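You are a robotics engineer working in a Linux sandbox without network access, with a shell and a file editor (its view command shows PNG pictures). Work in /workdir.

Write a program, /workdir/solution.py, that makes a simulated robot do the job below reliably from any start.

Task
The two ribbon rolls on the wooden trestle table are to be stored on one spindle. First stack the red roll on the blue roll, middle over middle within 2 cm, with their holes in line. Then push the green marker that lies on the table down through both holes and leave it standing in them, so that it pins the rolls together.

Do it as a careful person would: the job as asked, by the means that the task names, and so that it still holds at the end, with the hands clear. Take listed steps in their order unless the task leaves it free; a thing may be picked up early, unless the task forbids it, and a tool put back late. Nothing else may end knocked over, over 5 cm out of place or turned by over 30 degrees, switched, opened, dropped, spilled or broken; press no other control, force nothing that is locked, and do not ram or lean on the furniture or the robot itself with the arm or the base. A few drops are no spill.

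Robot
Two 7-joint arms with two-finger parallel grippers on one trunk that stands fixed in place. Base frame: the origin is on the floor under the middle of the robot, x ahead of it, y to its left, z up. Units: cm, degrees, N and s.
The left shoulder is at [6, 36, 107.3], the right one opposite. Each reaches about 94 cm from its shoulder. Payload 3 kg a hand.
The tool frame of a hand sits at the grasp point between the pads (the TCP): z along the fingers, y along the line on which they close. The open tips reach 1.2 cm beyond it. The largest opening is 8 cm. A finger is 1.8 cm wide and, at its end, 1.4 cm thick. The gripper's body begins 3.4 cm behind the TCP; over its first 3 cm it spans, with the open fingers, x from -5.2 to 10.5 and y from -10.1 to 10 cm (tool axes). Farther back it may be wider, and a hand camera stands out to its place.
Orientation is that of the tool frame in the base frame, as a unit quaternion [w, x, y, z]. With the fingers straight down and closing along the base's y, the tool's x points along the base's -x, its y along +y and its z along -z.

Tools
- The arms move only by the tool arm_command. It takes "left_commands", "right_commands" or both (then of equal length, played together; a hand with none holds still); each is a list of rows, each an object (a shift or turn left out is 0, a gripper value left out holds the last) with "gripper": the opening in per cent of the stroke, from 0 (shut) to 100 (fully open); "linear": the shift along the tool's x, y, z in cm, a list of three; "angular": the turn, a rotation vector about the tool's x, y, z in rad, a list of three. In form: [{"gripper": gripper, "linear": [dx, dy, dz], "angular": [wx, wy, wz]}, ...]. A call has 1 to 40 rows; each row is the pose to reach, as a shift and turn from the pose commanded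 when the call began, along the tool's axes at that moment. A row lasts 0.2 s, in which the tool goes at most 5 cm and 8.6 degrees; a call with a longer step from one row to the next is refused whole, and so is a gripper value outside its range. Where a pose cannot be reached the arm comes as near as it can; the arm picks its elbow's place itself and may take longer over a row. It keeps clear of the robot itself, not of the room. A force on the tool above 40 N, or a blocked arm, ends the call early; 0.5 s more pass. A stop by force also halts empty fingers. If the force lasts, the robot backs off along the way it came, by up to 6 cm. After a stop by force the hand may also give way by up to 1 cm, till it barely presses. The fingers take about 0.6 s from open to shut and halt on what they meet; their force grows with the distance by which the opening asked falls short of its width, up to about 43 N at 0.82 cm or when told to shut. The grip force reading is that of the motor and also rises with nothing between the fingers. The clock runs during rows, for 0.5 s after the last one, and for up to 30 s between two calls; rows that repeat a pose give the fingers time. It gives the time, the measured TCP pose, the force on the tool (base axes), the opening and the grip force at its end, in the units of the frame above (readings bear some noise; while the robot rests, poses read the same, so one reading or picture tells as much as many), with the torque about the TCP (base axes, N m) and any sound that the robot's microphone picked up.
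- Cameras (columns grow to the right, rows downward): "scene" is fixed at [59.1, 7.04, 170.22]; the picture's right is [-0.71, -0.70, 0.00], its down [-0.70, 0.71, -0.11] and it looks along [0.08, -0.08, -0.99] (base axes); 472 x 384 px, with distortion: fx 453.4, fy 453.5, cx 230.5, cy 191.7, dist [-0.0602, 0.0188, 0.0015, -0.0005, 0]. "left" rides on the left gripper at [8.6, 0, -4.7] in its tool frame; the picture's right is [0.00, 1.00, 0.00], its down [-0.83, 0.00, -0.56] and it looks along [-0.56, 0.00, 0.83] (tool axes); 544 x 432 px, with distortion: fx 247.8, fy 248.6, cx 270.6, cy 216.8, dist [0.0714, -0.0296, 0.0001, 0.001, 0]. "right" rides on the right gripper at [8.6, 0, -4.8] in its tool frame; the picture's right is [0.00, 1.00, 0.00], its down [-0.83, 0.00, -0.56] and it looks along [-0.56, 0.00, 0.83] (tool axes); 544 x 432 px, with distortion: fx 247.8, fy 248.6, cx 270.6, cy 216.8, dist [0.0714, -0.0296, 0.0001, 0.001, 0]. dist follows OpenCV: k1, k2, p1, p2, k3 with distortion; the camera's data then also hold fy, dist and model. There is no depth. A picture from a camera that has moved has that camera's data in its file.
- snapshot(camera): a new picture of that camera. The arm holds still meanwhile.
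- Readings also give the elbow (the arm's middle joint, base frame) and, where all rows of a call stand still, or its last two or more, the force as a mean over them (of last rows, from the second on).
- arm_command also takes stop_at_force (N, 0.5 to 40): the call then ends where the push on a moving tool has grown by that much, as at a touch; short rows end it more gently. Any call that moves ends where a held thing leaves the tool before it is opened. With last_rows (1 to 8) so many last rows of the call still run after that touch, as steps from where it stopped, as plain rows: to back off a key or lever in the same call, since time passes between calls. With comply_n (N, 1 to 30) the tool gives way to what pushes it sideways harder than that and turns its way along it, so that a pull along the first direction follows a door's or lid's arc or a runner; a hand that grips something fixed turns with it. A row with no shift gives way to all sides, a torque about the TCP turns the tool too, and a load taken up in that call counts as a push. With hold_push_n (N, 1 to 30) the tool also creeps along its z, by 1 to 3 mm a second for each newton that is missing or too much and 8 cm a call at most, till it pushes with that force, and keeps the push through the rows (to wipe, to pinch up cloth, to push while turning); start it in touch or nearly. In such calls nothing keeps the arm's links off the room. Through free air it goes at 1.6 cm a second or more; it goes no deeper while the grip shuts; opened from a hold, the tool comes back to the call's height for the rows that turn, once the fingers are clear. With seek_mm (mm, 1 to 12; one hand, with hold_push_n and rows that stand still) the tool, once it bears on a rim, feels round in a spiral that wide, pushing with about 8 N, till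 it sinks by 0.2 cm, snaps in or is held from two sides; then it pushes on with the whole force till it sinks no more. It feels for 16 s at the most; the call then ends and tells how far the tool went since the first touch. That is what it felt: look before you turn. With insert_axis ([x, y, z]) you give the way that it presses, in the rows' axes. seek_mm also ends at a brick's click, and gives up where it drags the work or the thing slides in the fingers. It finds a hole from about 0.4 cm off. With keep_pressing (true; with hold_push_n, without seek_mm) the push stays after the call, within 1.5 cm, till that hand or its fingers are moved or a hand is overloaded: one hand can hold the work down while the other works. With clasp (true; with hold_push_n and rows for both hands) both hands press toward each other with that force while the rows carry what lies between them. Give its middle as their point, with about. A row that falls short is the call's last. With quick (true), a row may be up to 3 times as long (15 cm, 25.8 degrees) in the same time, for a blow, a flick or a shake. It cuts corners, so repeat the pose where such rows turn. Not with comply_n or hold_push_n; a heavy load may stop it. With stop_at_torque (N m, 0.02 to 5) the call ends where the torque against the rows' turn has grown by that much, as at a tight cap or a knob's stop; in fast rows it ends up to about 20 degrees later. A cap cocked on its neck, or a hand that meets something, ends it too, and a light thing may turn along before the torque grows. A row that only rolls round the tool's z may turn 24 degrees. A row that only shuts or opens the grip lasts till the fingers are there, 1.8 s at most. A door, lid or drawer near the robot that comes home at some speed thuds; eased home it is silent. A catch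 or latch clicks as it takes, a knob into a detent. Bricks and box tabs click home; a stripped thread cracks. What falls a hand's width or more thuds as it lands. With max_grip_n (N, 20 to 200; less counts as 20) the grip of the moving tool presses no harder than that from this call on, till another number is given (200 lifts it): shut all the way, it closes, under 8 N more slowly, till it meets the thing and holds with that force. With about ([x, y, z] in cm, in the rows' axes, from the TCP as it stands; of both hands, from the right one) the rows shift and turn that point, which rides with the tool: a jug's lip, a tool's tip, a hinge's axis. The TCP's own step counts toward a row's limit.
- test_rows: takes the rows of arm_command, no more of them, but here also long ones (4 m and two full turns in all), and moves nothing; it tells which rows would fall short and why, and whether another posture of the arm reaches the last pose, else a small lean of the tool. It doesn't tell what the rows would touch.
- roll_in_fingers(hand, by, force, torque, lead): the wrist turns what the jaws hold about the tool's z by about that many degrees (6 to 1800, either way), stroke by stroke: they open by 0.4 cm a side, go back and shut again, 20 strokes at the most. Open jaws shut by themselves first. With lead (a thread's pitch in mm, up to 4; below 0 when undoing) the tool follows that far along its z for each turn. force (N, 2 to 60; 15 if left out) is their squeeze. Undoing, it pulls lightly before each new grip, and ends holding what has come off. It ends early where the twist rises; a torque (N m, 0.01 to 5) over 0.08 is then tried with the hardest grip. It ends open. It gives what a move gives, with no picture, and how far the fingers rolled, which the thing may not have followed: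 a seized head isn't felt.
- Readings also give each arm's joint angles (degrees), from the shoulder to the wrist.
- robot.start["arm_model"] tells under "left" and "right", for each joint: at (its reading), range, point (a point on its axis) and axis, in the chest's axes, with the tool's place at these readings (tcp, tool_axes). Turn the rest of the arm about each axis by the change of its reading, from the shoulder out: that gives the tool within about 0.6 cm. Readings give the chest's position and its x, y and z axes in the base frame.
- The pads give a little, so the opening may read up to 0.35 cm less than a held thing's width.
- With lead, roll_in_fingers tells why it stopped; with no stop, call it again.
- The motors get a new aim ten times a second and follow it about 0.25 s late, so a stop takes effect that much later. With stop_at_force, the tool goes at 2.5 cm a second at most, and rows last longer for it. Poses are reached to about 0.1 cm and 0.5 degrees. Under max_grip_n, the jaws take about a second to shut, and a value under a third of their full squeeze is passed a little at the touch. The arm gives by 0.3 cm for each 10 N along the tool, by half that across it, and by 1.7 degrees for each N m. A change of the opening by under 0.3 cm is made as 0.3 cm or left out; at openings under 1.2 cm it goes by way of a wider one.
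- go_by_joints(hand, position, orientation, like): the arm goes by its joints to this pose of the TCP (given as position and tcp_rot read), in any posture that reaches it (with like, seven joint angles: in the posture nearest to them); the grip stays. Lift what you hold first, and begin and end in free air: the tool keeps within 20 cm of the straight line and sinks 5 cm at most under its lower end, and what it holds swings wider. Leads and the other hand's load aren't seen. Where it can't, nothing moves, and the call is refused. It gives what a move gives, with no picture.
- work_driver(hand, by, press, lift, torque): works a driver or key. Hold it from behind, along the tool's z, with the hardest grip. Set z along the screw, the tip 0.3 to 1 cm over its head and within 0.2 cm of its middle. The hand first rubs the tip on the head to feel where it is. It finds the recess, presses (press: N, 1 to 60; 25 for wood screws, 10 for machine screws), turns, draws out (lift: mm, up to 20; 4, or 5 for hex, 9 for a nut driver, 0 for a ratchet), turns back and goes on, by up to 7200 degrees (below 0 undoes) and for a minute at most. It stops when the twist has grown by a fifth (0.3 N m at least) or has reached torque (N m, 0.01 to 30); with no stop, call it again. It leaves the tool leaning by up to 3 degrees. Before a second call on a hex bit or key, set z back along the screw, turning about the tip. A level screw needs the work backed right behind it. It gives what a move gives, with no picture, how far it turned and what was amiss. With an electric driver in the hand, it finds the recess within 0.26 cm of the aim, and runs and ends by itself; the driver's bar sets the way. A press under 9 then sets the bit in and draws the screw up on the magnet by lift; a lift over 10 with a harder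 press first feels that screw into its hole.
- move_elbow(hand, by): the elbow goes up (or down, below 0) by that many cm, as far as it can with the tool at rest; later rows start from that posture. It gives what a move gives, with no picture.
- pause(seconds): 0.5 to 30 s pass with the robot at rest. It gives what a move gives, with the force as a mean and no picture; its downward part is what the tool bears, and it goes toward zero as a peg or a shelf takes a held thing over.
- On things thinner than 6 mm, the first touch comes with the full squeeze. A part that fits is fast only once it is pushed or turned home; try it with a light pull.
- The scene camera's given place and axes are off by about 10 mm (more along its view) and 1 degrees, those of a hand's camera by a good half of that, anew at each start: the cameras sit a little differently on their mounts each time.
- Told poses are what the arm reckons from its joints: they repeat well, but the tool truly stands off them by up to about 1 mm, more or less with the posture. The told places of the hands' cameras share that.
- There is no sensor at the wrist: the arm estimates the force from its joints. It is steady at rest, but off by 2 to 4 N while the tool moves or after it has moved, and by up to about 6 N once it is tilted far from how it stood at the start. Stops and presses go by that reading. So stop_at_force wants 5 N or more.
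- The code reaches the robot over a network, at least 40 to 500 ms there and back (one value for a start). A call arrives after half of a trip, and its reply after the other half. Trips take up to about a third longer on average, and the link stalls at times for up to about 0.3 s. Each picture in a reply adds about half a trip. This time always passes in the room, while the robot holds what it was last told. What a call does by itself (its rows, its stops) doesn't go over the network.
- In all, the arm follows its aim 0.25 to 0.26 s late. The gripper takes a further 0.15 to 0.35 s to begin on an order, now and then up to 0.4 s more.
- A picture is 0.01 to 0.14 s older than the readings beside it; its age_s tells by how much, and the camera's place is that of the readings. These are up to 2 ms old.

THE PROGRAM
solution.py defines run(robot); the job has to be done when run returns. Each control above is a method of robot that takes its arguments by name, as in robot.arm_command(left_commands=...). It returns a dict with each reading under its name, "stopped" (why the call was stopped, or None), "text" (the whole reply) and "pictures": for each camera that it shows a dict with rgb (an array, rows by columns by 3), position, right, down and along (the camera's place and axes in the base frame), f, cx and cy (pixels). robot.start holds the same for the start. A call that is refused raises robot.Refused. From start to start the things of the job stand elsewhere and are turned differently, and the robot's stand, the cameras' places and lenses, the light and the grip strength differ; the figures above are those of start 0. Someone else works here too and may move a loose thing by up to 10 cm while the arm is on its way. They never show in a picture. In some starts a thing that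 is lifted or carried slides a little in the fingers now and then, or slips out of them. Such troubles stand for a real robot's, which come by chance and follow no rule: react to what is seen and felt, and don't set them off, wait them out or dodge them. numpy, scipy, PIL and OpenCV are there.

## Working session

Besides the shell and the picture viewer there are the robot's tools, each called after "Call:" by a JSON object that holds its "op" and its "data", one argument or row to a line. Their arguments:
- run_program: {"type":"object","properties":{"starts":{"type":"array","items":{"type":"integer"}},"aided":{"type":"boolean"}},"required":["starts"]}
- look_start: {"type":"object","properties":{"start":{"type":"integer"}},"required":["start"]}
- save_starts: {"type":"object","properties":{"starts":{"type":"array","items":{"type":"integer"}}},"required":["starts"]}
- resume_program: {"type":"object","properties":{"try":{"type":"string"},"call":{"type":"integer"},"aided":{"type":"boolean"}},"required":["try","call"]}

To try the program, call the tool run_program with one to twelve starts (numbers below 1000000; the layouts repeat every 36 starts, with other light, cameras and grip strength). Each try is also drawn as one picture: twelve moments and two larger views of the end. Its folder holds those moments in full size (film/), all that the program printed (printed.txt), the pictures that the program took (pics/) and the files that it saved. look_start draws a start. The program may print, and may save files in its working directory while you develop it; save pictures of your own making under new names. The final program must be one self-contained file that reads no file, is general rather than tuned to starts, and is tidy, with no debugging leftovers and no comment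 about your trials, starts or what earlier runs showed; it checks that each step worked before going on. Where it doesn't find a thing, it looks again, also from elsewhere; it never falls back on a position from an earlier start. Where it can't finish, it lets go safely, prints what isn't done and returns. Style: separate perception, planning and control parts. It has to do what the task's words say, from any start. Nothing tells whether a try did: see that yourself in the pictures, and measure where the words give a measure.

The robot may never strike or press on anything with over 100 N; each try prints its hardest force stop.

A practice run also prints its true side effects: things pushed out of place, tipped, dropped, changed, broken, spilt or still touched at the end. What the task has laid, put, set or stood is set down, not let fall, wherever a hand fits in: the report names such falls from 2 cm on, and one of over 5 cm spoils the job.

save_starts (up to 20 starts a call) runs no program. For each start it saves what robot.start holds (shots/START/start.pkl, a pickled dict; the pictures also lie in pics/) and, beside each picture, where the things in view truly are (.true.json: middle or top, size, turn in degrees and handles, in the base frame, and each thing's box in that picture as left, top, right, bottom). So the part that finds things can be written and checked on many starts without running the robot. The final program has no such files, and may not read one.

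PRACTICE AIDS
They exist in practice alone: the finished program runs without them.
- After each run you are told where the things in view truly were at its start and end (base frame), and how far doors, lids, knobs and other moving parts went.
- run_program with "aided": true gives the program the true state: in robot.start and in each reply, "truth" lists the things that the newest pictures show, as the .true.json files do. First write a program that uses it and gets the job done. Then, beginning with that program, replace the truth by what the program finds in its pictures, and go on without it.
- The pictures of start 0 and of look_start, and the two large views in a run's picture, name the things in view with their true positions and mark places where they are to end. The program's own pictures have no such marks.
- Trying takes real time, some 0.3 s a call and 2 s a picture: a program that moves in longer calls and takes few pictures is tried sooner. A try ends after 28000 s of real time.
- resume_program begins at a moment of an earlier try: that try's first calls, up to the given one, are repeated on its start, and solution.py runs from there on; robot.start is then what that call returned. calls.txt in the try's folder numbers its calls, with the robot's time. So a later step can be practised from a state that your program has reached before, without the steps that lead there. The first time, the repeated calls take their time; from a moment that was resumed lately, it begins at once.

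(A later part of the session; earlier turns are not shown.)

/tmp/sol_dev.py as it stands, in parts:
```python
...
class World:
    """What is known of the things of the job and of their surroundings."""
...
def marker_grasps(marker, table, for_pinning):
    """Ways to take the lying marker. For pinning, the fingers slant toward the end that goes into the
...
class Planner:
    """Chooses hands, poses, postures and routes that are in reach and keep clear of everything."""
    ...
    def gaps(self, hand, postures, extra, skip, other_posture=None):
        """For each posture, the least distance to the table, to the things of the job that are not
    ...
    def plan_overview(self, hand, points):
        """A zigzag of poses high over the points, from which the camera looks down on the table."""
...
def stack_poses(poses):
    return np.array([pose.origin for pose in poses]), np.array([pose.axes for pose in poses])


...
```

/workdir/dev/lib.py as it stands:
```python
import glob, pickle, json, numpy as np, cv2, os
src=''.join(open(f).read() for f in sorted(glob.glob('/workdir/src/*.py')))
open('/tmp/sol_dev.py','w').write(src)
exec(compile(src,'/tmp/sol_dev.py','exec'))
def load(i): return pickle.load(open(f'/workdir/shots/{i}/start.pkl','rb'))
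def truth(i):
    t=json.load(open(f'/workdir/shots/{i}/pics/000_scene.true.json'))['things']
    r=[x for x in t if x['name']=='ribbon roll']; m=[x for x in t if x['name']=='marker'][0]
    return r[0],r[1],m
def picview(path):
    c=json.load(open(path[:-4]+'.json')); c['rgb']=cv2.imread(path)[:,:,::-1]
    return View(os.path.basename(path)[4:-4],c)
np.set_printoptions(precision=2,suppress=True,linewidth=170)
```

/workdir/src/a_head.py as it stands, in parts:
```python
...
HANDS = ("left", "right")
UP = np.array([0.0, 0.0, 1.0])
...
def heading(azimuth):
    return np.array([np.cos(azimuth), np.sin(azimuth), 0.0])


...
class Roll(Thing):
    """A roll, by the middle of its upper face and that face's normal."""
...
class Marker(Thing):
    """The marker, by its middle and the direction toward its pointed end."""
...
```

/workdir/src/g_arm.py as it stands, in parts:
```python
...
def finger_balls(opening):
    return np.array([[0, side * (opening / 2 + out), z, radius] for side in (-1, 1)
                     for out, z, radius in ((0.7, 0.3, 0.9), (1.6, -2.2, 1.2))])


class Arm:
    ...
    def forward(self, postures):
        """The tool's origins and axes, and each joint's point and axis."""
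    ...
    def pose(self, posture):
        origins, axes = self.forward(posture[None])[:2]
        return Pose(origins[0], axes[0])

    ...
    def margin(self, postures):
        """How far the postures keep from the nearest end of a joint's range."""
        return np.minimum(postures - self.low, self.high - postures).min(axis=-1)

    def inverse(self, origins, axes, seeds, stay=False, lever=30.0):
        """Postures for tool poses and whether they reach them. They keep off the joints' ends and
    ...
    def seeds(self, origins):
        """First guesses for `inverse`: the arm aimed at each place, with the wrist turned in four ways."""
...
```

```bash
cd /workdir/dev; cat > t_dbg.py <<'E'
from lib import *
def setup(i):
    s=load(i); r,b,m=truth(i); W=World(); P=Planner(s,W)
    for h in HANDS: P.postures[h]=np.radians(s[h+'_joint angles'])
    W.things={'red':Roll(np.array(r['centre'])+[0,0,1.2],UP),'blue':Roll(np.array(b['centre'])+[0,0,1.2],UP),'marker':Marker(np.array(m['centre']),heading(np.radians(m['yaw']-90)))}
    return W,P
def show(P,h,pose,extra,skip):
    A=P.arms[h]; sd=A.seeds(pose.origin[None]).reshape(-1,7); q,ok=A.inverse(*stack_poses([pose]*4),sd)
    g=P.gaps(h,q,extra,skip); k=np.argmax(ok*(1+A.margin(q))-np.linalg.norm(A.forward(q)[0]-pose.origin,axis=1))
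    print('  ',h,pose.origin,ok*1,np.degrees(q[k]).round(),'miss',np.linalg.norm(A.pose(q[k]).origin-pose.origin).round(2),'gaps',g[0][k,len(extra):].min().round(1),g[1][k].round(1),g[2][k].round(1))
W,P=setup(0); f,poses=P.plan_overview('left',np.array([t.point for t in W.things.values()]))
for p in poses[::3]: show(P,'left',p,finger_balls(8),())
for i in (8,25):
    W,P=setup(i); W.things['red']=Roll(W.things['blue'].point+2.4*UP,UP); print(i)
    for c,ps in marker_grasps(W.things['marker'],76,True):
        for h in HANDS: show(P,h,ps[0],finger_balls(4),('marker',))
E
python3 t_dbg.py
```

```text
   left [ 76.3   22.44 112.  ] [1 1 0 0] [ -38.   20.   52.  111.  -11.   16. -189.] miss 0.0 gaps 35.5 32.5 44.6
   left [ 74.54   5.13 112.  ] [1 1 1 0] [  24.   18.    0.  103.   -0.   16. -180.] miss 0.0 gaps 35.5 32.8 28.7
   left [ 62.75  -7.65 112.  ] [1 1 1 0] [  40.   13.   -3.  110.  -26.   18. -145.] miss 0.0 gaps 35.5 33.6 13.0
8
   left [ 75.61 -12.99  77.6 ] [0 0 0 0] [   5.   99.   92.   39.  -64.   74. -209.] miss 5.74 gaps 4.5 1.5 30.8
   right [ 75.61 -12.99  77.6 ] [0 0 0 0] [ 27.  84. -17.  29.   2. 100. -30.] miss 6.76 gaps -1.5 -2.2 38.5
   left [ 77.54 -10.69  77.6 ] [0 0 0 0] [   3.   99.   91.   38.  -64.   75. -209.] miss 6.02 gaps 4.1 2.5 33.1
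   right [ 77.54 -10.69  77.6 ] [0 0 0 0] [ 27.  85. -14.  29.  -1.  99. -28.] miss 9.35 gaps -2.3 -1.6 37.9
   left [ 74.14 -14.75  77.6 ] [0 0 0 0] [ 50.  89. -30.  29.  -2.  70. -82.] miss 8.9 gaps -2.0 -2.3 23.8
   right [ 74.14 -14.75  77.6 ] [1 1 1 1] [ 5. 49. 17. 99. 51.  9. 94.] miss 0.0 gaps 2.1 -0.8 41.3
   left [ 72.79 -16.36  77.6 ] [0 0 0 0] [ 51.  89. -30.  29.  -2.  71. -80.] miss 9.04 gaps -2.1 -2.3 22.7
   right [ 72.79 -16.36  77.6 ] [1 1 1 1] [ -2.  48.  22. 104.  47.   6.  94.] miss 0.0 gaps 2.1 -0.8 42.2
25
   left [83.33 -5.69 77.6 ] [0 0 0 0] [ 38.  87. -24.  29.  -0.  85. -49.] miss 16.82 gaps -2.9 -2.3 31.1
   right [83.33 -5.69 77.6 ] [0 0 0 0] [ 9. 87. 22. 29. 12. 67. 87.] miss 4.74 gaps -0.9 4.1 45.5
   left [83.79 -8.65 77.6 ] [0 0 0 0] [ 39.  87. -24.  29.  -0.  84. -48.] miss 18.34 gaps -2.9 -1.9 30.0
   right [83.79 -8.65 77.6 ] [0 0 0 0] [ 7. 87. 22. 29. 12. 68. 85.] miss 4.36 gaps -0.7 6.5 47.4
   left [82.97 -3.42 77.6 ] [0 0 0 0] [   1.   99.   86.   35.  -67.   55. -209.] miss 3.67 gaps 5.8 2.2 38.4
   right [82.97 -3.42 77.6 ] [0 0 0 0] [ 36.  88. -29.  29.  -2.  79. -68.] miss 10.39 gaps -2.3 1.2 35.3
   left [82.64 -1.34 77.6 ] [0 0 0 0] [ 18.  86.  13.  29.  21.  53. 105.] miss 1.89 gaps 0.7 -1.2 39.1
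   right [82.64 -1.34 77.6 ] [0 0 0 0] [ 37.  88. -29.  29.  -1.  80. -67.] miss 11.08 gaps -2.4 0.1 34.2
```

```bash
cd /workdir && ls -la . src dev && wc -l src/*.py && cat src/a_head.py src/b_view.py
```

```text
.:
total 108
drwxr-xr-x  8 agent agent  4096 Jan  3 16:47 .
drwxr-xr-x 22 root  root   4096 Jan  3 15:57 ..
drwxr-xr-x  2 agent agent  4096 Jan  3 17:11 dev
drwxr-xr-x  2 agent agent  4096 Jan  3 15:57 pics
drwxr-xr-x  7 agent agent  4096 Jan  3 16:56 runs
drwxr-xr-x 42 agent agent  4096 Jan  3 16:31 shots
-rw-r--r--  1 agent agent 76547 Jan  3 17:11 solution.py
drwxr-xr-x  2 agent agent  4096 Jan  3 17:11 src
drwxr-xr-x  3 agent agent  4096 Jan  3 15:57 start0

dev:
total 12840
drwxr-xr-x 2 agent agent    4096 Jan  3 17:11 .
drwxr-xr-x 8 agent agent    4096 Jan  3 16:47 ..
-rw-r--r-- 1 agent agent     225 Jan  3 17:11 build.sh
-rw-r--r-- 1 agent agent 1467173 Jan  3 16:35 c.png
-rw-r--r-- 1 agent agent     973 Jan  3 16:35 crops.py
-rw-r--r-- 1 agent agent    4809 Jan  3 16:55 exp1.py
-rw-r--r-- 1 agent agent    1127 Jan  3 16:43 grid.py
-rw-r--r-- 1 agent agent     699 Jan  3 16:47 lib.py
-rw-r--r-- 1 agent agent    3209 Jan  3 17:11 logger.py
-rw-r--r-- 1 agent agent 3420041 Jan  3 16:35 m0.png
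-rw-r--r-- 1 agent agent 3324870 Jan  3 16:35 m1.png
-rw-r--r-- 1 agent agent 3504654 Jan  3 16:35 m2.png
-rw-r--r-- 1 agent agent     535 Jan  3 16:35 mont.py
-rw-r--r-- 1 agent agent     455 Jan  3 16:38 reach.py
-rw-r--r-- 1 agent agent     663 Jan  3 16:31 summ.py
-rw-r--r-- 1 agent agent 1337239 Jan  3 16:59 t.png
-rw-r--r-- 1 agent agent    1177 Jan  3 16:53 t_crop.py
-rw-r--r-- 1 agent agent    1178 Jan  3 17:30 t_dbg.py
-rw-r--r-- 1 agent agent    2010 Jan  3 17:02 t_ekf.py
-rw-r--r-- 1 agent agent    1974 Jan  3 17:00 t_fit.py
-rw-r--r-- 1 agent agent     807 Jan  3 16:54 t_ik.py
-rw-r--r-- 1 agent agent    1212 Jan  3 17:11 t_plan.py
-rw-r--r-- 1 agent agent     804 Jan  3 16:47 t_start.py
-rw-r--r-- 1 agent agent     868 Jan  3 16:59 t_stereo.py
-rw-r--r-- 1 agent agent     584 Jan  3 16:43 tile.py

src:
total 100
drwxr-xr-x 2 agent agent  4096 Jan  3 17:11 .
drwxr-xr-x 8 agent agent  4096 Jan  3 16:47 ..
-rw-r--r-- 1 agent agent  5180 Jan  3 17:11 a_head.py
-rw-r--r-- 1 agent agent  5357 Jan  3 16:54 b_view.py
-rw-r--r-- 1 agent agent  5282 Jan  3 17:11 c_roll.py
-rw-r--r-- 1 agent agent  5261 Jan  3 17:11 d_marker.py
-rw-r--r-- 1 agent agent  4479 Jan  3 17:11 e_stereo.py
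-rw-r--r-- 1 agent agent  3037 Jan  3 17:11 f_calib.py
-rw-r--r-- 1 agent agent  3399 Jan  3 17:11 f_world.py
-rw-r--r-- 1 agent agent  5902 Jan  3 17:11 g_arm.py
-rw-r--r-- 1 agent agent 15846 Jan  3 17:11 h_plan.py
-rw-r--r-- 1 agent agent 19595 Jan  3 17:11 i_control.py
  155 src/a_head.py
  107 src/b_view.py
  105 src/c_roll.py
   94 src/d_marker.py
   79 src/e_stereo.py
   62 src/f_calib.py
   80 src/f_world.py
  106 src/g_arm.py
  301 src/h_plan.py
  439 src/i_control.py
 1528 total
"""Stack the red ribbon roll on the blue one and pin the two with the green marker.

The file has four parts: geometry, perception, planning and control.
Lengths are in cm and angles in radians, unless a name or comment says otherwise.
"""
from dataclasses import dataclass

import cv2
import numpy as np
from scipy import ndimage
from scipy.optimize import least_squares
from scipy.spatial.transform import Rotation

HANDS = ("left", "right")
UP = np.array([0.0, 0.0, 1.0])

# Nominal sizes of the things. The table's height is refined by sight and by touch.
TABLE_HEIGHT = 76.0
ROLL_RADIUS = 3.4
ROLL_HEIGHT = 2.4
HOLE_RADIUS = 1.39
MARKER_LENGTH = 13.8
MARKER_RADIUS = 0.68
MARKER_CONE = 1.9


# ======================================================================================
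# Geometry
# ======================================================================================

def unit(vector):
    return vector / np.linalg.norm(vector, axis=-1, keepdims=True)


def turn(rotvec):
    return Rotation.from_rotvec(rotvec).as_matrix()


def cross_matrix(v):
    return np.array([[0.0, -v[2], v[1]], [v[2], 0.0, -v[0]], [-v[1], v[0], 0.0]])


def heading(azimuth):
    return np.array([np.cos(azimuth), np.sin(azimuth), 0.0])


def azimuth_of(vector):
    return float(np.arctan2(vector[1], vector[0]))


def angle_between(first, second):
    return float(np.arctan2(np.linalg.norm(np.cross(first, second)), first @ second))


def swing(source, target):
    """The smallest rotation that takes one direction into another."""
    return Rotation.align_vectors(target, source)[0].as_matrix()


def plane_axes(normal):
    """Two unit vectors at right angles to each other and to the normal."""
    first = unit(np.cross(np.eye(3)[np.argmin(np.abs(normal))], normal))
    return first, np.cross(normal, first)


def spokes(normal, count):
    first, second = plane_axes(normal)
    angles = np.linspace(0, 2 * np.pi, count, endpoint=False)[:, None]
    return np.cos(angles) * first + np.sin(angles) * second


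@dataclass
class Pose:
    """A frame: its origin, and its axes as the columns of a matrix."""
    origin: np.ndarray
    axes: np.ndarray

    def shifted(self, by):
        return Pose(self.origin + by, self.axes)

    def to_base(self, points):
        return self.origin + points @ self.axes.T

    def to_local(self, points):
        return (points - self.origin) @ self.axes


def tool_pose(reading, hand):
    w, x, y, z = reading[hand + "_tcp_rot"]
    return Pose(np.array(reading[hand + "_position"], float), Rotation.from_quat([x, y, z, w]).as_matrix())


def tool_axes(azimuth, tilt):
    """Tool axes with the hand's camera on the side of the azimuth and the fingers swung
    from straight down toward that side by the tilt; the jaws close horizontally."""
    ahead = heading(azimuth)
    x = np.cos(tilt) * ahead + np.sin(tilt) * UP
    z = np.sin(tilt) * ahead - np.cos(tilt) * UP
    return np.column_stack([x, np.cross(z, x), z])


@dataclass
class Thing:
    """Something round, by a point on its axis and the direction of that axis."""
    point: np.ndarray
    axis: np.ndarray

    def seen_from(self, pose):
        return type(self)(pose.to_local(self.point), self.axis @ pose.axes)

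    def carried_by(self, pose):
        return type(self)(pose.to_base(self.point), pose.axes @ self.axis)

    def near(self, other, distance, degrees):
        return (np.linalg.norm(self.point - other.point) < distance
                and angle_between(self.axis, other.axis) < np.radians(degrees))

    def bring_along(self, pose, goal):
        """Where a frame that is fixed to this thing gets to when the thing goes to the goal."""
        rotation = swing(self.axis, goal.axis)
        return Pose(goal.point + rotation @ (pose.origin - self.point), rotation @ pose.axes)


class Roll(Thing):
    """A roll, by the middle of its upper face and that face's normal."""

    def distance(self, points):
        along = (points - self.point) @ self.axis
        radial = np.linalg.norm(points - self.point - along[..., None] * self.axis, axis=-1)
        beyond = np.abs(along + ROLL_HEIGHT / 2) - ROLL_HEIGHT / 2
        return np.hypot(np.maximum(radial - ROLL_RADIUS, 0), np.maximum(beyond, 0))

    def balls(self):
        radius = ROLL_HEIGHT / 2
        middles = self.point - radius * self.axis + (ROLL_RADIUS - radius) * spokes(self.axis, 8)
        return np.column_stack([middles, np.full(len(middles), radius)])


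class Marker(Thing):
    """The marker, by its middle and the direction toward its pointed end."""

    def end(self, sense):
        """The pointed end (sense 1) or the capped one (sense -1)."""
        return self.point + sense * MARKER_LENGTH / 2 * self.axis

    def distance(self, points):
        offset = points - self.point
        along = np.clip(offset @ self.axis, -MARKER_LENGTH / 2, MARKER_LENGTH / 2)
        return np.linalg.norm(offset - along[..., None] * self.axis, axis=-1) - MARKER_RADIUS

    def balls(self):
        middles = self.point + np.linspace(-1, 1, 9)[:, None] * (MARKER_LENGTH / 2 - MARKER_RADIUS) * self.axis
        return np.column_stack([middles, np.full(len(middles), MARKER_RADIUS)])


# ======================================================================================
# Perception
# ======================================================================================

class View:
    """One picture with its camera. `told` is the camera's pose as given, `pose` as corrected."""

    def __init__(self, name, picture):
        self.name = name
        self.rgb = np.asarray(picture["rgb"], np.float32)
        self.focal = np.array([picture["f"], picture.get("fy", picture["f"])])
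        self.centre = np.array([picture["cx"], picture["cy"]])
        self.distortion = np.array(picture.get("dist", np.zeros(5)), float)
        axes = np.column_stack([picture["right"], picture["down"], picture["along"]])
        self.told = Pose(np.array(picture["position"], float), Rotation.from_matrix(axes).as_matrix())
        self.pose = self.told

    def project(self, points):
        """Pixels of base-frame points; those outside the lens's field get negative ones."""
        local = self.pose.to_local(points)
        depth = np.maximum(local[..., 2], 1e-3)
        x, y = local[..., 0] / depth, local[..., 1] / depth
        r2 = np.minimum(x * x + y * y, 3.0)
        k1, k2, p1, p2, k3 = self.distortion
        radial = 1 + r2 * (k1 + r2 * (k2 + r2 * k3))
        bent = np.stack([x * radial + 2 * p1 * x * y + p2 * (r2 + 2 * x * x),
                         y * radial + p1 * (r2 + 2 * y * y) + 2 * p2 * x * y], axis=-1)
        return np.where((r2 < 3.0)[..., None], bent * self.focal + self.centre, -1e3)

    def shows(self, pixels, border=2):
        height, width = self.rgb.shape[:2]
        u, v = pixels[..., 0], pixels[..., 1]
        return (u >= border) & (u < width - 1 - border) & (v >= border) & (v < height - 1 - border)

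    def sample(self, pixels, image=None):
        """Values at a two-dimensional array of pixels."""
        return cv2.remap(self.rgb if image is None else image, pixels.astype(np.float32), None,
                         cv2.INTER_LINEAR, borderMode=cv2.BORDER_REPLICATE)

    def flatten(self, middle, half, step, normal=UP):
        """The picture laid onto a square in a plane: its points, colours and where it is seen."""
        first, second = plane_axes(normal)
        ticks = np.arange(-half, half + step / 2, step)
        points = middle + ticks[None, :, None] * first + ticks[:, None, None] * second
        pixels = self.project(points)
        return points, self.sample(pixels), self.shows(pixels)

    def pixel_size(self, point):
        return float(np.linalg.norm(point - self.pose.origin) / self.focal[0])


def tint(rgb, colour):
    """How purely each pixel has the named colour; wood, white and grey give zero or less."""
    r, g, b = np.moveaxis(rgb, -1, 0)
    if colour == "red":
        return (r - g - 3 * np.maximum(g - b, 0)) / (r + 20) - 0.17
    if colour == "blue":
        return (b - 0.65 * r - 0.55 * g) / (b + 20)
    return (g - 0.75 * r - 0.35 * b) / (g + 20)


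def find_edges(view, points, across, reach, image=None, sign=0):
    """Search `reach` pixels to either side of each model point for the strongest edge.

    `across` points over the edge in space. With a sign, only a rise (1) or a fall (-1) of a
    one-channel image counts. Gives the edges' pixels, the search directions and the strengths.
    """
    pixels = view.project(points)
    directions = unit(view.project(points + 0.01 * across) - pixels + 1e-9)
    sideways = directions[:, ::-1] * [1, -1]
    offsets = np.arange(-reach - 2.0, reach + 2.25, 0.5)
    lines = pixels[:, None] + offsets[None, :, None] * directions[:, None]
    profile = sum(view.sample(lines + side * sideways[:, None], image) for side in (-1, 0, 1)) / 3
    slope = 2 * ndimage.gaussian_filter1d(profile, 1.4, axis=1, order=1)
    strength = (sign * slope if sign else np.linalg.norm(slope, axis=-1))
    best = 4 + np.argmax(strength[:, 4:-4], axis=1)
    rows = np.arange(len(points))
    before, peak, after = (strength[rows, best + k] for k in (-1, 0, 1))
    is_peak = (peak >= before) & (peak >= after) & view.shows(pixels, 3)
    fraction = np.clip((before - after) / np.minimum(2 * (before - 2 * peak + after), -1e-6), -0.5, 0.5)
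    found = pixels + (offsets[best] + 0.5 * fraction)[:, None] * directions
    return found, directions, np.where(is_peak, peak, 0.0)


def fit_outline(view, outline, guess, slack, reaches, image=None, sign=0, least=2.0):
    """Fit a model's edges to a picture.

    `outline(parameters)` gives the edge points and the directions across them; `slack` says how
    far each parameter may be from the guess. Gives the parameters and which points lie on an edge.
    """
    guess = np.asarray(guess, float)
    parameters = guess
    for reach in reaches:
        found, directions, strength = find_edges(view, *outline(parameters), reach, image, sign)
        weight = (strength > least).astype(float)

        def misses(trial):
            return np.sum((view.project(outline(trial)[0]) - found) * directions, axis=1)

        def residuals(trial):
            return np.concatenate([weight * misses(trial), 0.5 * (trial - guess) / slack])

        parameters = least_squares(residuals, parameters, loss="cauchy", f_scale=max(0.4, reach / 5),
                                   max_nfev=12).x
    return parameters, (np.abs(misses(parameters)) < 1.0) & (weight > 0)
```

```bash
cd /workdir && cat src/g_arm.py src/h_plan.py
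```

```text
# ======================================================================================
# Planning
# ======================================================================================

# Balls (x, y, z, radius) in the tool frame that enclose the gripper's body, its camera and the wrist.
HAND_BALLS = np.array(
    [[0, y, z, 2.3] for y in np.linspace(-8.2, 8.2, 9) for z in (-5.6, -8.4)]
    + [[-4.0, 0, z, 1.8] for z in (-5.4, -7.2)]
    + [[9.1, 0, -6.4, 2.1], [5.5, 0, -8.2, 1.2], [-3, 6.5, -13.3, 2.8], [0, -7.5, -12, 2.5]]
    + [[0, 0, z, 5.0] for z in (-14, -19, -25)])
ARM_RADII = np.array([6.0, 6.0, 7.0, 7.5, 7.5, 8.0, 7.5])
CAMERA_PLACE = np.array([8.6, 0.0, -4.7])
CAMERA_SLANT = np.radians(34)
FULL_OPENING = 8.0


def tip_depth(axes, opening):
    """How far the lowest corner of the fingertips lies under the tool's point."""
    x, y, z = axes[2]
    return 0.9 * abs(x) + (opening / 2 + 1.4) * abs(y) - 1.2 * z


def finger_balls(opening):
    return np.array([[0, side * (opening / 2 + out), z, radius] for side in (-1, 1)
                     for out, z, radius in ((0.7, 0.3, 0.9), (1.6, -2.2, 1.2))])


class Arm:
    """Kinematics of one arm; every method takes a whole batch of postures."""
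    STRAIGHT_ELBOW = np.radians(29)

    def __init__(self, start, hand):
        model = start["arm_model"][hand]
        chest = Pose(np.array(start["chest position"]), np.array(start["chest axes"]).T)
        self.zero = np.radians(model["at"])
        self.low, self.high = np.radians(model["range"]).T
        self.points = chest.to_base(np.array(model["point"]))
        self.axes = unit(np.array(model["axis"]) @ chest.axes.T)
        tool = Rotation.from_matrix(chest.axes @ np.array(model["tool_axes"]).T).as_matrix()
        self.tool = Pose(chest.to_base(np.array(model["tcp"])), tool)
        self.shoulder = self.points[0]
        chain = np.array([self.shoulder, self.points[3], self.points[5], self.tool.origin])
        self.reach = np.linalg.norm(np.diff(chain, axis=0), axis=1).sum()

    def forward(self, postures):
        """The tool's origins and axes, and each joint's point and axis."""
        axes, shift = np.tile(np.eye(3), (len(postures), 1, 1)), np.zeros((len(postures), 3))
        joint_points, joint_axes = [], []
        for point, axis, angle in zip(self.points, self.axes, (postures - self.zero).T):
            joint_points.append(axes @ point + shift)
            joint_axes.append(axes @ axis)
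            cross, angle = cross_matrix(axis), angle[:, None, None]
            axes = axes @ (np.eye(3) + np.sin(angle) * cross + (1 - np.cos(angle)) * (cross @ cross))
            shift = joint_points[-1] - axes @ point
        return (axes @ self.tool.origin + shift, axes @ self.tool.axes,
                np.stack(joint_points, axis=1), np.stack(joint_axes, axis=1))

    def pose(self, posture):
        origins, axes = self.forward(posture[None])[:2]
        return Pose(origins[0], axes[0])

    def balls(self, postures, on_tool):
        """Middles and radii of the balls that enclose the arm, with those given in the tool frame."""
        origins, axes, points, joint_axes = self.forward(postures)
        elbow, wrist = points[:, 3], points[:, 5]
        links = [wrist + 6 * joint_axes[:, 5], wrist - 6 * joint_axes[:, 5],
                 *(wrist + share * (elbow - wrist) for share in (0.25, 0.5, 0.75, 1.0)), (elbow + self.shoulder) / 2]
        tool = origins[:, None] + np.einsum("nij,kj->nki", axes, on_tool[:, :3])
        return np.concatenate([tool, np.stack(links, axis=1)], axis=1), np.concatenate([on_tool[:, 3], ARM_RADII])

    def margin(self, postures):
        """How far the postures keep from the nearest end of a joint's range."""
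        return np.minimum(postures - self.low, self.high - postures).min(axis=-1)

    def inverse(self, origins, axes, seeds, stay=False, lever=30.0):
        """Postures for tool poses and whether they reach them. They keep off the joints' ends and
        have the elbow up or, with `stay`, remain near the seeds. `lever` weighs the orientation."""
        postures = seeds.copy()
        rest = seeds if stay else np.zeros_like(seeds)
        pull = np.full(7, 0.02) if stay else np.array([0, 0, 0.03, 0, 0.008, 0, 0])
        low, high = self.low + 0.45, self.high - 0.45
        for _ in range(40):
            tips, tool, points, joint_axes = self.forward(postures)
            twist = Rotation.from_matrix(axes @ tool.transpose(0, 2, 1)).as_rotvec()
            miss = np.hstack([origins - tips, lever * twist])
            jacobian = np.concatenate([np.cross(joint_axes, tips[:, None] - points), lever * joint_axes], axis=2)
            excess = np.clip(postures, low, high) - postures
            stiffness = 0.3 * (excess != 0)
            damping = 0.05 + 2 * np.linalg.norm(miss, axis=1, keepdims=True)
            hessian = jacobian @ jacobian.transpose(0, 2, 1) + (pull + stiffness + damping)[:, :, None] * np.eye(7)
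            gradient = np.einsum("nij,nj->ni", jacobian, miss) + pull * (rest - postures) + stiffness * excess
            step = np.linalg.solve(hessian, gradient[..., None])[..., 0]
            step *= np.minimum(1, 0.35 / (np.abs(step).max(axis=1, keepdims=True) + 1e-9))
            postures = np.clip(postures + step, self.low, self.high)
            postures[:, 3] = np.maximum(postures[:, 3], self.STRAIGHT_ELBOW)
        return postures, np.linalg.norm(miss, axis=1) < 0.05

    def seeds(self, origins):
        """First guesses for `inverse`: the arm aimed at each place, with the wrist turned in four ways."""
        offset = origins - self.shoulder
        aimed = np.radians([0, 20, 0, 85, 0, 50, 0]) + np.zeros((4, len(origins), 7))
        aimed[:, :, 0] = np.sign(self.axes[0, 2]) * np.arctan2(offset[:, 1], offset[:, 0])
        aimed[:, :, 6] = np.linspace(self.low[6] + 0.6, self.high[6] - 0.6, 4)[:, None]
        return aimed


AZIMUTHS = np.radians(np.arange(0, 360, 15))
MARKER_OPENING = 4.0
MARKER_TILT = np.radians(33)


@dataclass
class Option:
    """A pose to work at, the posture from which to go there in a straight line, and their cost."""
    hand: str
    pose: Pose
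    approach: np.ndarray
    cost: float


@dataclass
class Load:
    """A thing in the hand: its name, its pose in the tool frame and, also in that frame,
    the direction that pointed up when it was taken."""
    name: str
    thing: Thing
    up: np.ndarray

    @property
    def sense(self):
        """Which end of the marker sticks out on the camera's side."""
        return 1 if self.thing.axis[0] > 0 else -1


def roll_grasps(roll):
    """Ways to take a roll across its outside, as lists of (cost, poses). Tilted fingers reach
    farther, and farther still if they take the roll high and short of its middle."""
    lying = swing(UP, roll.axis)
    for cost, degrees, depth, short in ((0.0, 30, 0.4, 0.15), (0.3, 18, 0.55, 0.1), (0.8, 0, 0.7, 0.0),
                                        (0.6, 40, 0.4, 0.2), (2.0, 42, 0.2, 0.65)):
        yield cost, [Pose(roll.point - lying @ (depth * UP + short * heading(azimuth)),
                          lying @ tool_axes(azimuth, np.radians(degrees))) for azimuth in AZIMUTHS]


def marker_grasps(marker, table, for_pinning):
    """Ways to take the lying marker. For pinning, the fingers slant toward the end that goes into the
    holes: the hand then slants as well when the marker is upright, and its camera sees that end."""
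    if for_pinning:
        ways = [(0.0, 1, 0.8, MARKER_TILT), (1.5, 1, 3.8, MARKER_TILT),
                (1.5, -1, 1.5, MARKER_TILT), (2.2, -1, 3.6, MARKER_TILT)]
    else:
        ways = [(0.3 * abs(back) + 0.5 * (tilt != MARKER_TILT), sense, back, tilt) for sense in (1, -1)
                for back in (0.0, 3.8, -3.8) for tilt in (MARKER_TILT, 0.0, np.radians(-20))]
    for cost, sense, back, tilt in ways:
        axes = tool_axes(azimuth_of(sense * marker.axis), tilt)
        place = marker.point - sense * back * marker.axis
        yield cost, [Pose(np.append(place[:2], table + tip_depth(axes, 0) + 0.1), axes)]


def poses_that_put(point, up, goal):
    """Tool poses, all round the vertical, that bring a point of the tool frame to the goal with a
    direction of that frame pointing up."""
    level = swing(tool_axes(0, 0) @ up, UP) @ tool_axes(0, 0)
    return [Pose(goal - axes @ point, axes) for axes in (turn(azimuth * UP) @ level for azimuth in AZIMUTHS)]


def level_heading(pose):
    """The level direction in which the fingers slant or, if they don't, that of the hand's camera."""
    jaw = pose.axes[:, 1]
    ahead = unit(np.cross(UP, jaw))
    return -ahead if ahead @ pose.axes[:, 2] < -0.6 else ahead


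def path_to_grasp(pose):
    return [pose.shifted(10 * UP)]


def path_to_lay(pose):
    return [pose.shifted(5 * UP)]


def path_to_stack(pose):
    """First to where the camera sees the blue roll beside the held one, then over it."""
    return [pose.shifted(4 * UP - 7 * level_heading(pose)), pose.shifted(1.5 * UP), pose.shifted(7 * UP)]


def path_to_pin(pose):
    """First to where the camera sees the whole hole, then over it; last the way out afterward."""
    above = pose.shifted((2 * ROLL_HEIGHT + 1.5) * UP)
    return [above.shifted(2 * UP - 5 * level_heading(pose)), above, pose.shifted(-9 * pose.axes[:, 2])]


class Planner:
    """Chooses hands, poses, postures and routes that are in reach and keep clear of everything."""

    def __init__(self, start, world):
        self.arms = {hand: Arm(start, hand) for hand in HANDS}
        self.world = world
        self.postures = {}
        self.blocked = []
        self.parking = {hand: self.parking_posture(hand) for hand in HANDS}

    def parking_posture(self, hand):
        arm = self.arms[hand]
        origin = arm.shoulder + [39, 0, 5]
        return arm.inverse(origin[None], tool_axes(np.pi, 0)[None], arm.seeds(origin[None])[2])[0][0]

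    def range_to(self, hand, points):
        return np.linalg.norm((points - self.arms[hand].shoulder)[..., :2], axis=-1)

    def nearest_hand(self, point):
        return min(HANDS, key=lambda hand: self.range_to(hand, point))

    def gaps(self, hand, postures, extra, skip, other_posture=None):
        """For each posture, the least distance to the table, to the things of the job that are not
        in `skip`, and to all else. `extra` are the balls of the fingers and the load."""
        middles, radii = self.arms[hand].balls(postures, np.vstack([extra, HAND_BALLS]))
        to_table = middles[..., 2] - self.world.table - radii
        to_things = np.full_like(to_table, 99.0)
        for name, thing in self.world.things.items():
            if name not in skip:
                to_things = np.minimum(to_things, thing.distance(middles) - radii)
        other = HANDS[1 - HANDS.index(hand)]
        other_posture = self.parking[other] if other_posture is None else other_posture
        theirs, their_radii = self.arms[other].balls(other_posture[None], HAND_BALLS[::2])
        to_rest = (np.linalg.norm(middles[:, :, None] - theirs[0], axis=-1) - their_radii).min(axis=2)
        if self.world.surroundings is not None:
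            to_rest = np.minimum(to_rest, self.world.surroundings.distance(middles))
        return to_table, to_things.min(axis=1), (to_rest - radii).min(axis=1)

    def strain(self, hand, postures, extra, skip):
        """The cost of standing in these postures; infinite if something is too close."""
        to_table, to_things, to_rest = self.gaps(hand, postures, extra, skip)
        margin = np.degrees(self.arms[hand].margin(postures))
        degrees = np.degrees(postures)
        cost = (0.5 * np.maximum(4.0 - to_rest, 0) ** 2 + 1.5 * np.maximum(1.8 - to_things, 0) ** 2
                + (np.maximum(22 - margin, 0) / 10) ** 2 + (np.maximum(48 - degrees[:, 3], 0) / 9) ** 2
                + (degrees[:, 2] / 50) ** 2 + (degrees[:, 4] / 100) ** 2)
        allowed = (to_table[:, len(extra):].min(axis=1) > 0.25) & (to_things > 0.3) & (to_rest > 0.3) & (margin > 4)
        return np.where(allowed, cost, np.inf)

    def options(self, hand, poses, path, extra, skip):
        """The poses that this hand can work at, the cheapest first. `path(pose)` gives the further poses
        of that work, which must be reached from the same posture; the approach is the first of them."""
        arm = self.arms[hand]
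        poses = [pose for pose in poses if np.linalg.norm(pose.origin - arm.shoulder) < arm.reach]
        if not poses:
            return []
        seeds = arm.seeds(np.array([pose.origin for pose in poses]))
        poses = poses * len(seeds)
        postures, reached = arm.inverse(*stack_poses(poses), seeds.reshape(-1, 7))
        costs = np.full(len(poses), np.inf)
        if reached.any():
            costs[reached] = self.strain(hand, postures[reached], extra, skip)
        kept = np.flatnonzero(np.isfinite(costs))
        if not len(kept):
            return []
        poses, postures, costs = [poses[k] for k in kept], postures[kept], costs[kept]
        approaches = []
        for stage in zip(*map(path, poses)):
            further, reached = arm.inverse(*stack_poses(stage), postures, stay=True)
            reached &= np.abs(further - postures).max(axis=1) < 0.9
            costs = np.where(reached, np.maximum(costs, self.strain(hand, further, extra, skip)), np.inf)
            approaches.append(further)
        found = [Option(hand, pose, approach, cost + self.misgiving(pose))
                 for pose, approach, cost in zip(poses, (approaches or [postures])[0], costs) if np.isfinite(cost)]
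        return sorted(found, key=lambda option: option.cost)

    def misgiving(self, pose):
        """An added cost for poses like those at which the hand was stopped."""
        return sum(12.0 for other in self.blocked if np.linalg.norm(pose.origin - other.origin) < 2.5
                   and np.trace(pose.axes.T @ other.axes) > 1 + 2 * np.cos(0.45))

    @staticmethod
    def effort(first, second):
        return 0.5 * float(np.linalg.norm(first - second))

    def cheapest(self, options):
        return min(options, key=lambda o: o.cost + self.effort(self.postures[o.hand], o.approach), default=None)

    def plan_look(self, hands, point, extra, unlike=None):
        """A pose whose camera looks at the point from the side and above; with `unlike`, one whose
        axes are turned far from those."""
        poses = []
        for tilt, slant in np.radians([(0, -38), (48, 36)]):
            for azimuth in AZIMUTHS:
                axes = tool_axes(azimuth, tilt)
                eye = point - 23 * (np.sin(slant) * heading(azimuth) - np.cos(slant) * UP)
                poses.append(Pose(eye - axes @ CAMERA_PLACE, axes))
        options = [option for hand in hands for option in self.options(hand, poses, lambda pose: [], extra, ())]
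        for option in options if unlike is not None else ():
            option.cost += 4 * (1 + option.pose.axes[:, 1] @ unlike[:, 1])
        return self.cheapest(options)

    def plan_overview(self, hand, points):
        """A zigzag of poses high over the points, from which the camera looks down on the table."""
        arm = self.arms[hand]
        middle = (points.min(axis=0) + points.max(axis=0)) / 2
        azimuth = azimuth_of(middle - arm.shoulder)
        axes = tool_axes(azimuth, np.radians(42))
        distance = np.clip(self.range_to(hand, middle) - 6, 62, 80)
        centre = np.append(arm.shoulder[:2], self.world.table + 36) + distance * heading(azimuth)
        along = heading(azimuth + np.pi / 2)
        along *= np.sign(along[1] * arm.shoulder[1])
        poses = [Pose(centre - 5.5 * k * along + 2.75 * (-1) ** k * heading(azimuth), axes) for k in range(-3, 4)]
        first = self.cheapest(self.options(hand, poses[:1], lambda pose: [pose, poses[3], poses[-1]],
                                           finger_balls(FULL_OPENING), ()))
        return first, poses

    def plan_grasp(self, name, active):
        """The best grasp from which the thing gets to its goal or, failing that, to a handier place."""
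        thing = self.world.things[name]
        fingers = finger_balls(MARKER_OPENING if name == "marker" else FULL_OPENING)
        for direct in (True, False):
            pairs = []
            for cost, poses in (marker_grasps(thing, self.world.table, direct) if name == "marker"
                                else roll_grasps(thing)):
                load = Load(name, thing.seen_from(poses[0]), poses[0].axes[2])
                for hand in HANDS:
                    grasps = self.options(hand, poses, path_to_grasp, fingers, (name,))[:24]
                    puts = grasps and (self.goal_options if direct else self.stopover_options)(hand, load)[:24]
                    pairs += [(cost + grasp.cost + put.cost + self.effort(grasp.approach, put.approach)
                               + 0.5 * self.effort(self.postures[hand], grasp.approach) + (hand != active), grasp)
                              for grasp in grasps for put in puts]
            if pairs:
                return min(pairs, key=lambda pair: pair[0])[1]
        return None

    def goal_options(self, hand, load):
        """Poses that set the held roll on the blue one, or the held marker into the holes."""
        extra = load_balls(load)
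        if load.name == "red":
            goal = self.world.things["blue"].point + ROLL_HEIGHT * UP
            poses = poses_that_put(load.thing.point, load.thing.axis, goal)
            return self.options(hand, poses, path_to_stack, extra, ("red", "blue"))
        poses = poses_that_put(load.thing.end(load.sense), -load.sense * load.thing.axis, self.hole())
        return self.options(hand, poses, path_to_pin, extra, World.NAMES)

    def hole(self):
        """The place on the table under both holes."""
        return np.append((self.world.things["red"].point + self.world.things["blue"].point)[:2] / 2, self.world.table)

    def stopover_options(self, hand, load):
        """Poses that lay the load on a free place in easy reach of the hand that is nearest its goal."""
        world = self.world
        places = world.surroundings.places(6.0 if load.name == "red" else 9.0)
        here = (world.things[load.name] if load.name in world.things else load.thing.carried_by(
            self.arms[hand].pose(self.postures[hand]))).point
        taker = self.nearest_hand(world.things["blue"].point) if "blue" in world.things else hand
        room = world.surroundings.distance(places + 2 * UP)
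        for name, thing in world.things.items():
            if name != load.name:
                room = np.minimum(room, thing.distance(places + UP) + (4 if name == "marker" else 0))
        costs = (0.03 * np.linalg.norm(places - here, axis=1) + 0.1 * np.maximum(14 - room, 0) ** 2
                 + sum(0.03 * np.maximum(np.abs(self.range_to(one, places) - 68) - 7, 0) ** 2 for one in (hand, taker)))
        if load.name in world.things:
            costs[np.linalg.norm((places - here)[:, :2], axis=1) < 6] = np.inf
        if load.name == "red":
            up, height = load.thing.axis, ROLL_HEIGHT
        else:
            up, height = unit(load.up - (load.up @ load.thing.axis) * load.thing.axis), MARKER_RADIUS
        for _ in range(3):
            if not np.isfinite(costs).any():
                break
            place = places[np.argmin(costs)]
            poses = poses_that_put(load.thing.point, up, place + height * UP)
            options = self.options(hand, poses, path_to_lay, load_balls(load), (load.name,))
            for option in options if load.name == "marker" else ():
                outward = heading(azimuth_of(place - self.arms[taker].shoulder))
                option.cost += 1.5 * (1 - outward @ option.pose.axes @ load.thing.axis)
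            if options:
                return sorted(options, key=lambda option: option.cost)
            costs[np.linalg.norm(places - place, axis=1) < 6] = np.inf
        return []

    def route(self, hand, goal, extra):
        """Postures that lead to the goal with the tool on a straight line, raised as far as is needed."""
        arm, start = self.arms[hand], self.postures[hand]
        other = self.postures[HANDS[1 - HANDS.index(hand)]]
        ends = np.array([start, goal])
        origins, axes = arm.forward(ends)[:2]
        for lift in (0, 5, 10, 16, 24):
            raised, reached = arm.inverse(origins + lift * UP, axes, ends, stay=True) if lift else (ends, [True])
            legs = int(max(np.abs(raised[1] - raised[0]).max() / 1.0, np.linalg.norm(origins[1] - origins[0]) / 30)) + 1
            shares = np.linspace(0, 1, legs + 1)[:, None]
            way = raised[0] + shares * (raised[1] - raised[0])
            if legs > 1:
                line = origins[0] + shares * (origins[1] - origins[0]) + lift * UP
                way[1:-1] = arm.inverse(line[1:-1], axes[:1], way[1:-1], stay=True, lever=0.0)[0]
            way = np.vstack([start, way, goal]) if lift else way
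            dense = np.vstack([np.linspace(a, b, 16) for a, b in zip(way, way[1:])])
            to_table, to_things, to_rest = self.gaps(hand, dense, extra, (), other)
            if all(reached) and all(gap.min() > min(wanted, gap[0] - 0.3, gap[-1] - 0.3) for gap, wanted in
                                    ((to_table.min(axis=1), 3.0), (to_things, 2.0), (to_rest, 3.0))):
                return way[1:]
        return None


def stack_poses(poses):
    return np.array([pose.origin for pose in poses]), np.array([pose.axes for pose in poses])


def load_balls(load):
    """The balls of a load and of the fingers that hold it and then let go of it."""
    return np.vstack([finger_balls(MARKER_OPENING if load.name == "marker" else FULL_OPENING), load.thing.balls()])
```

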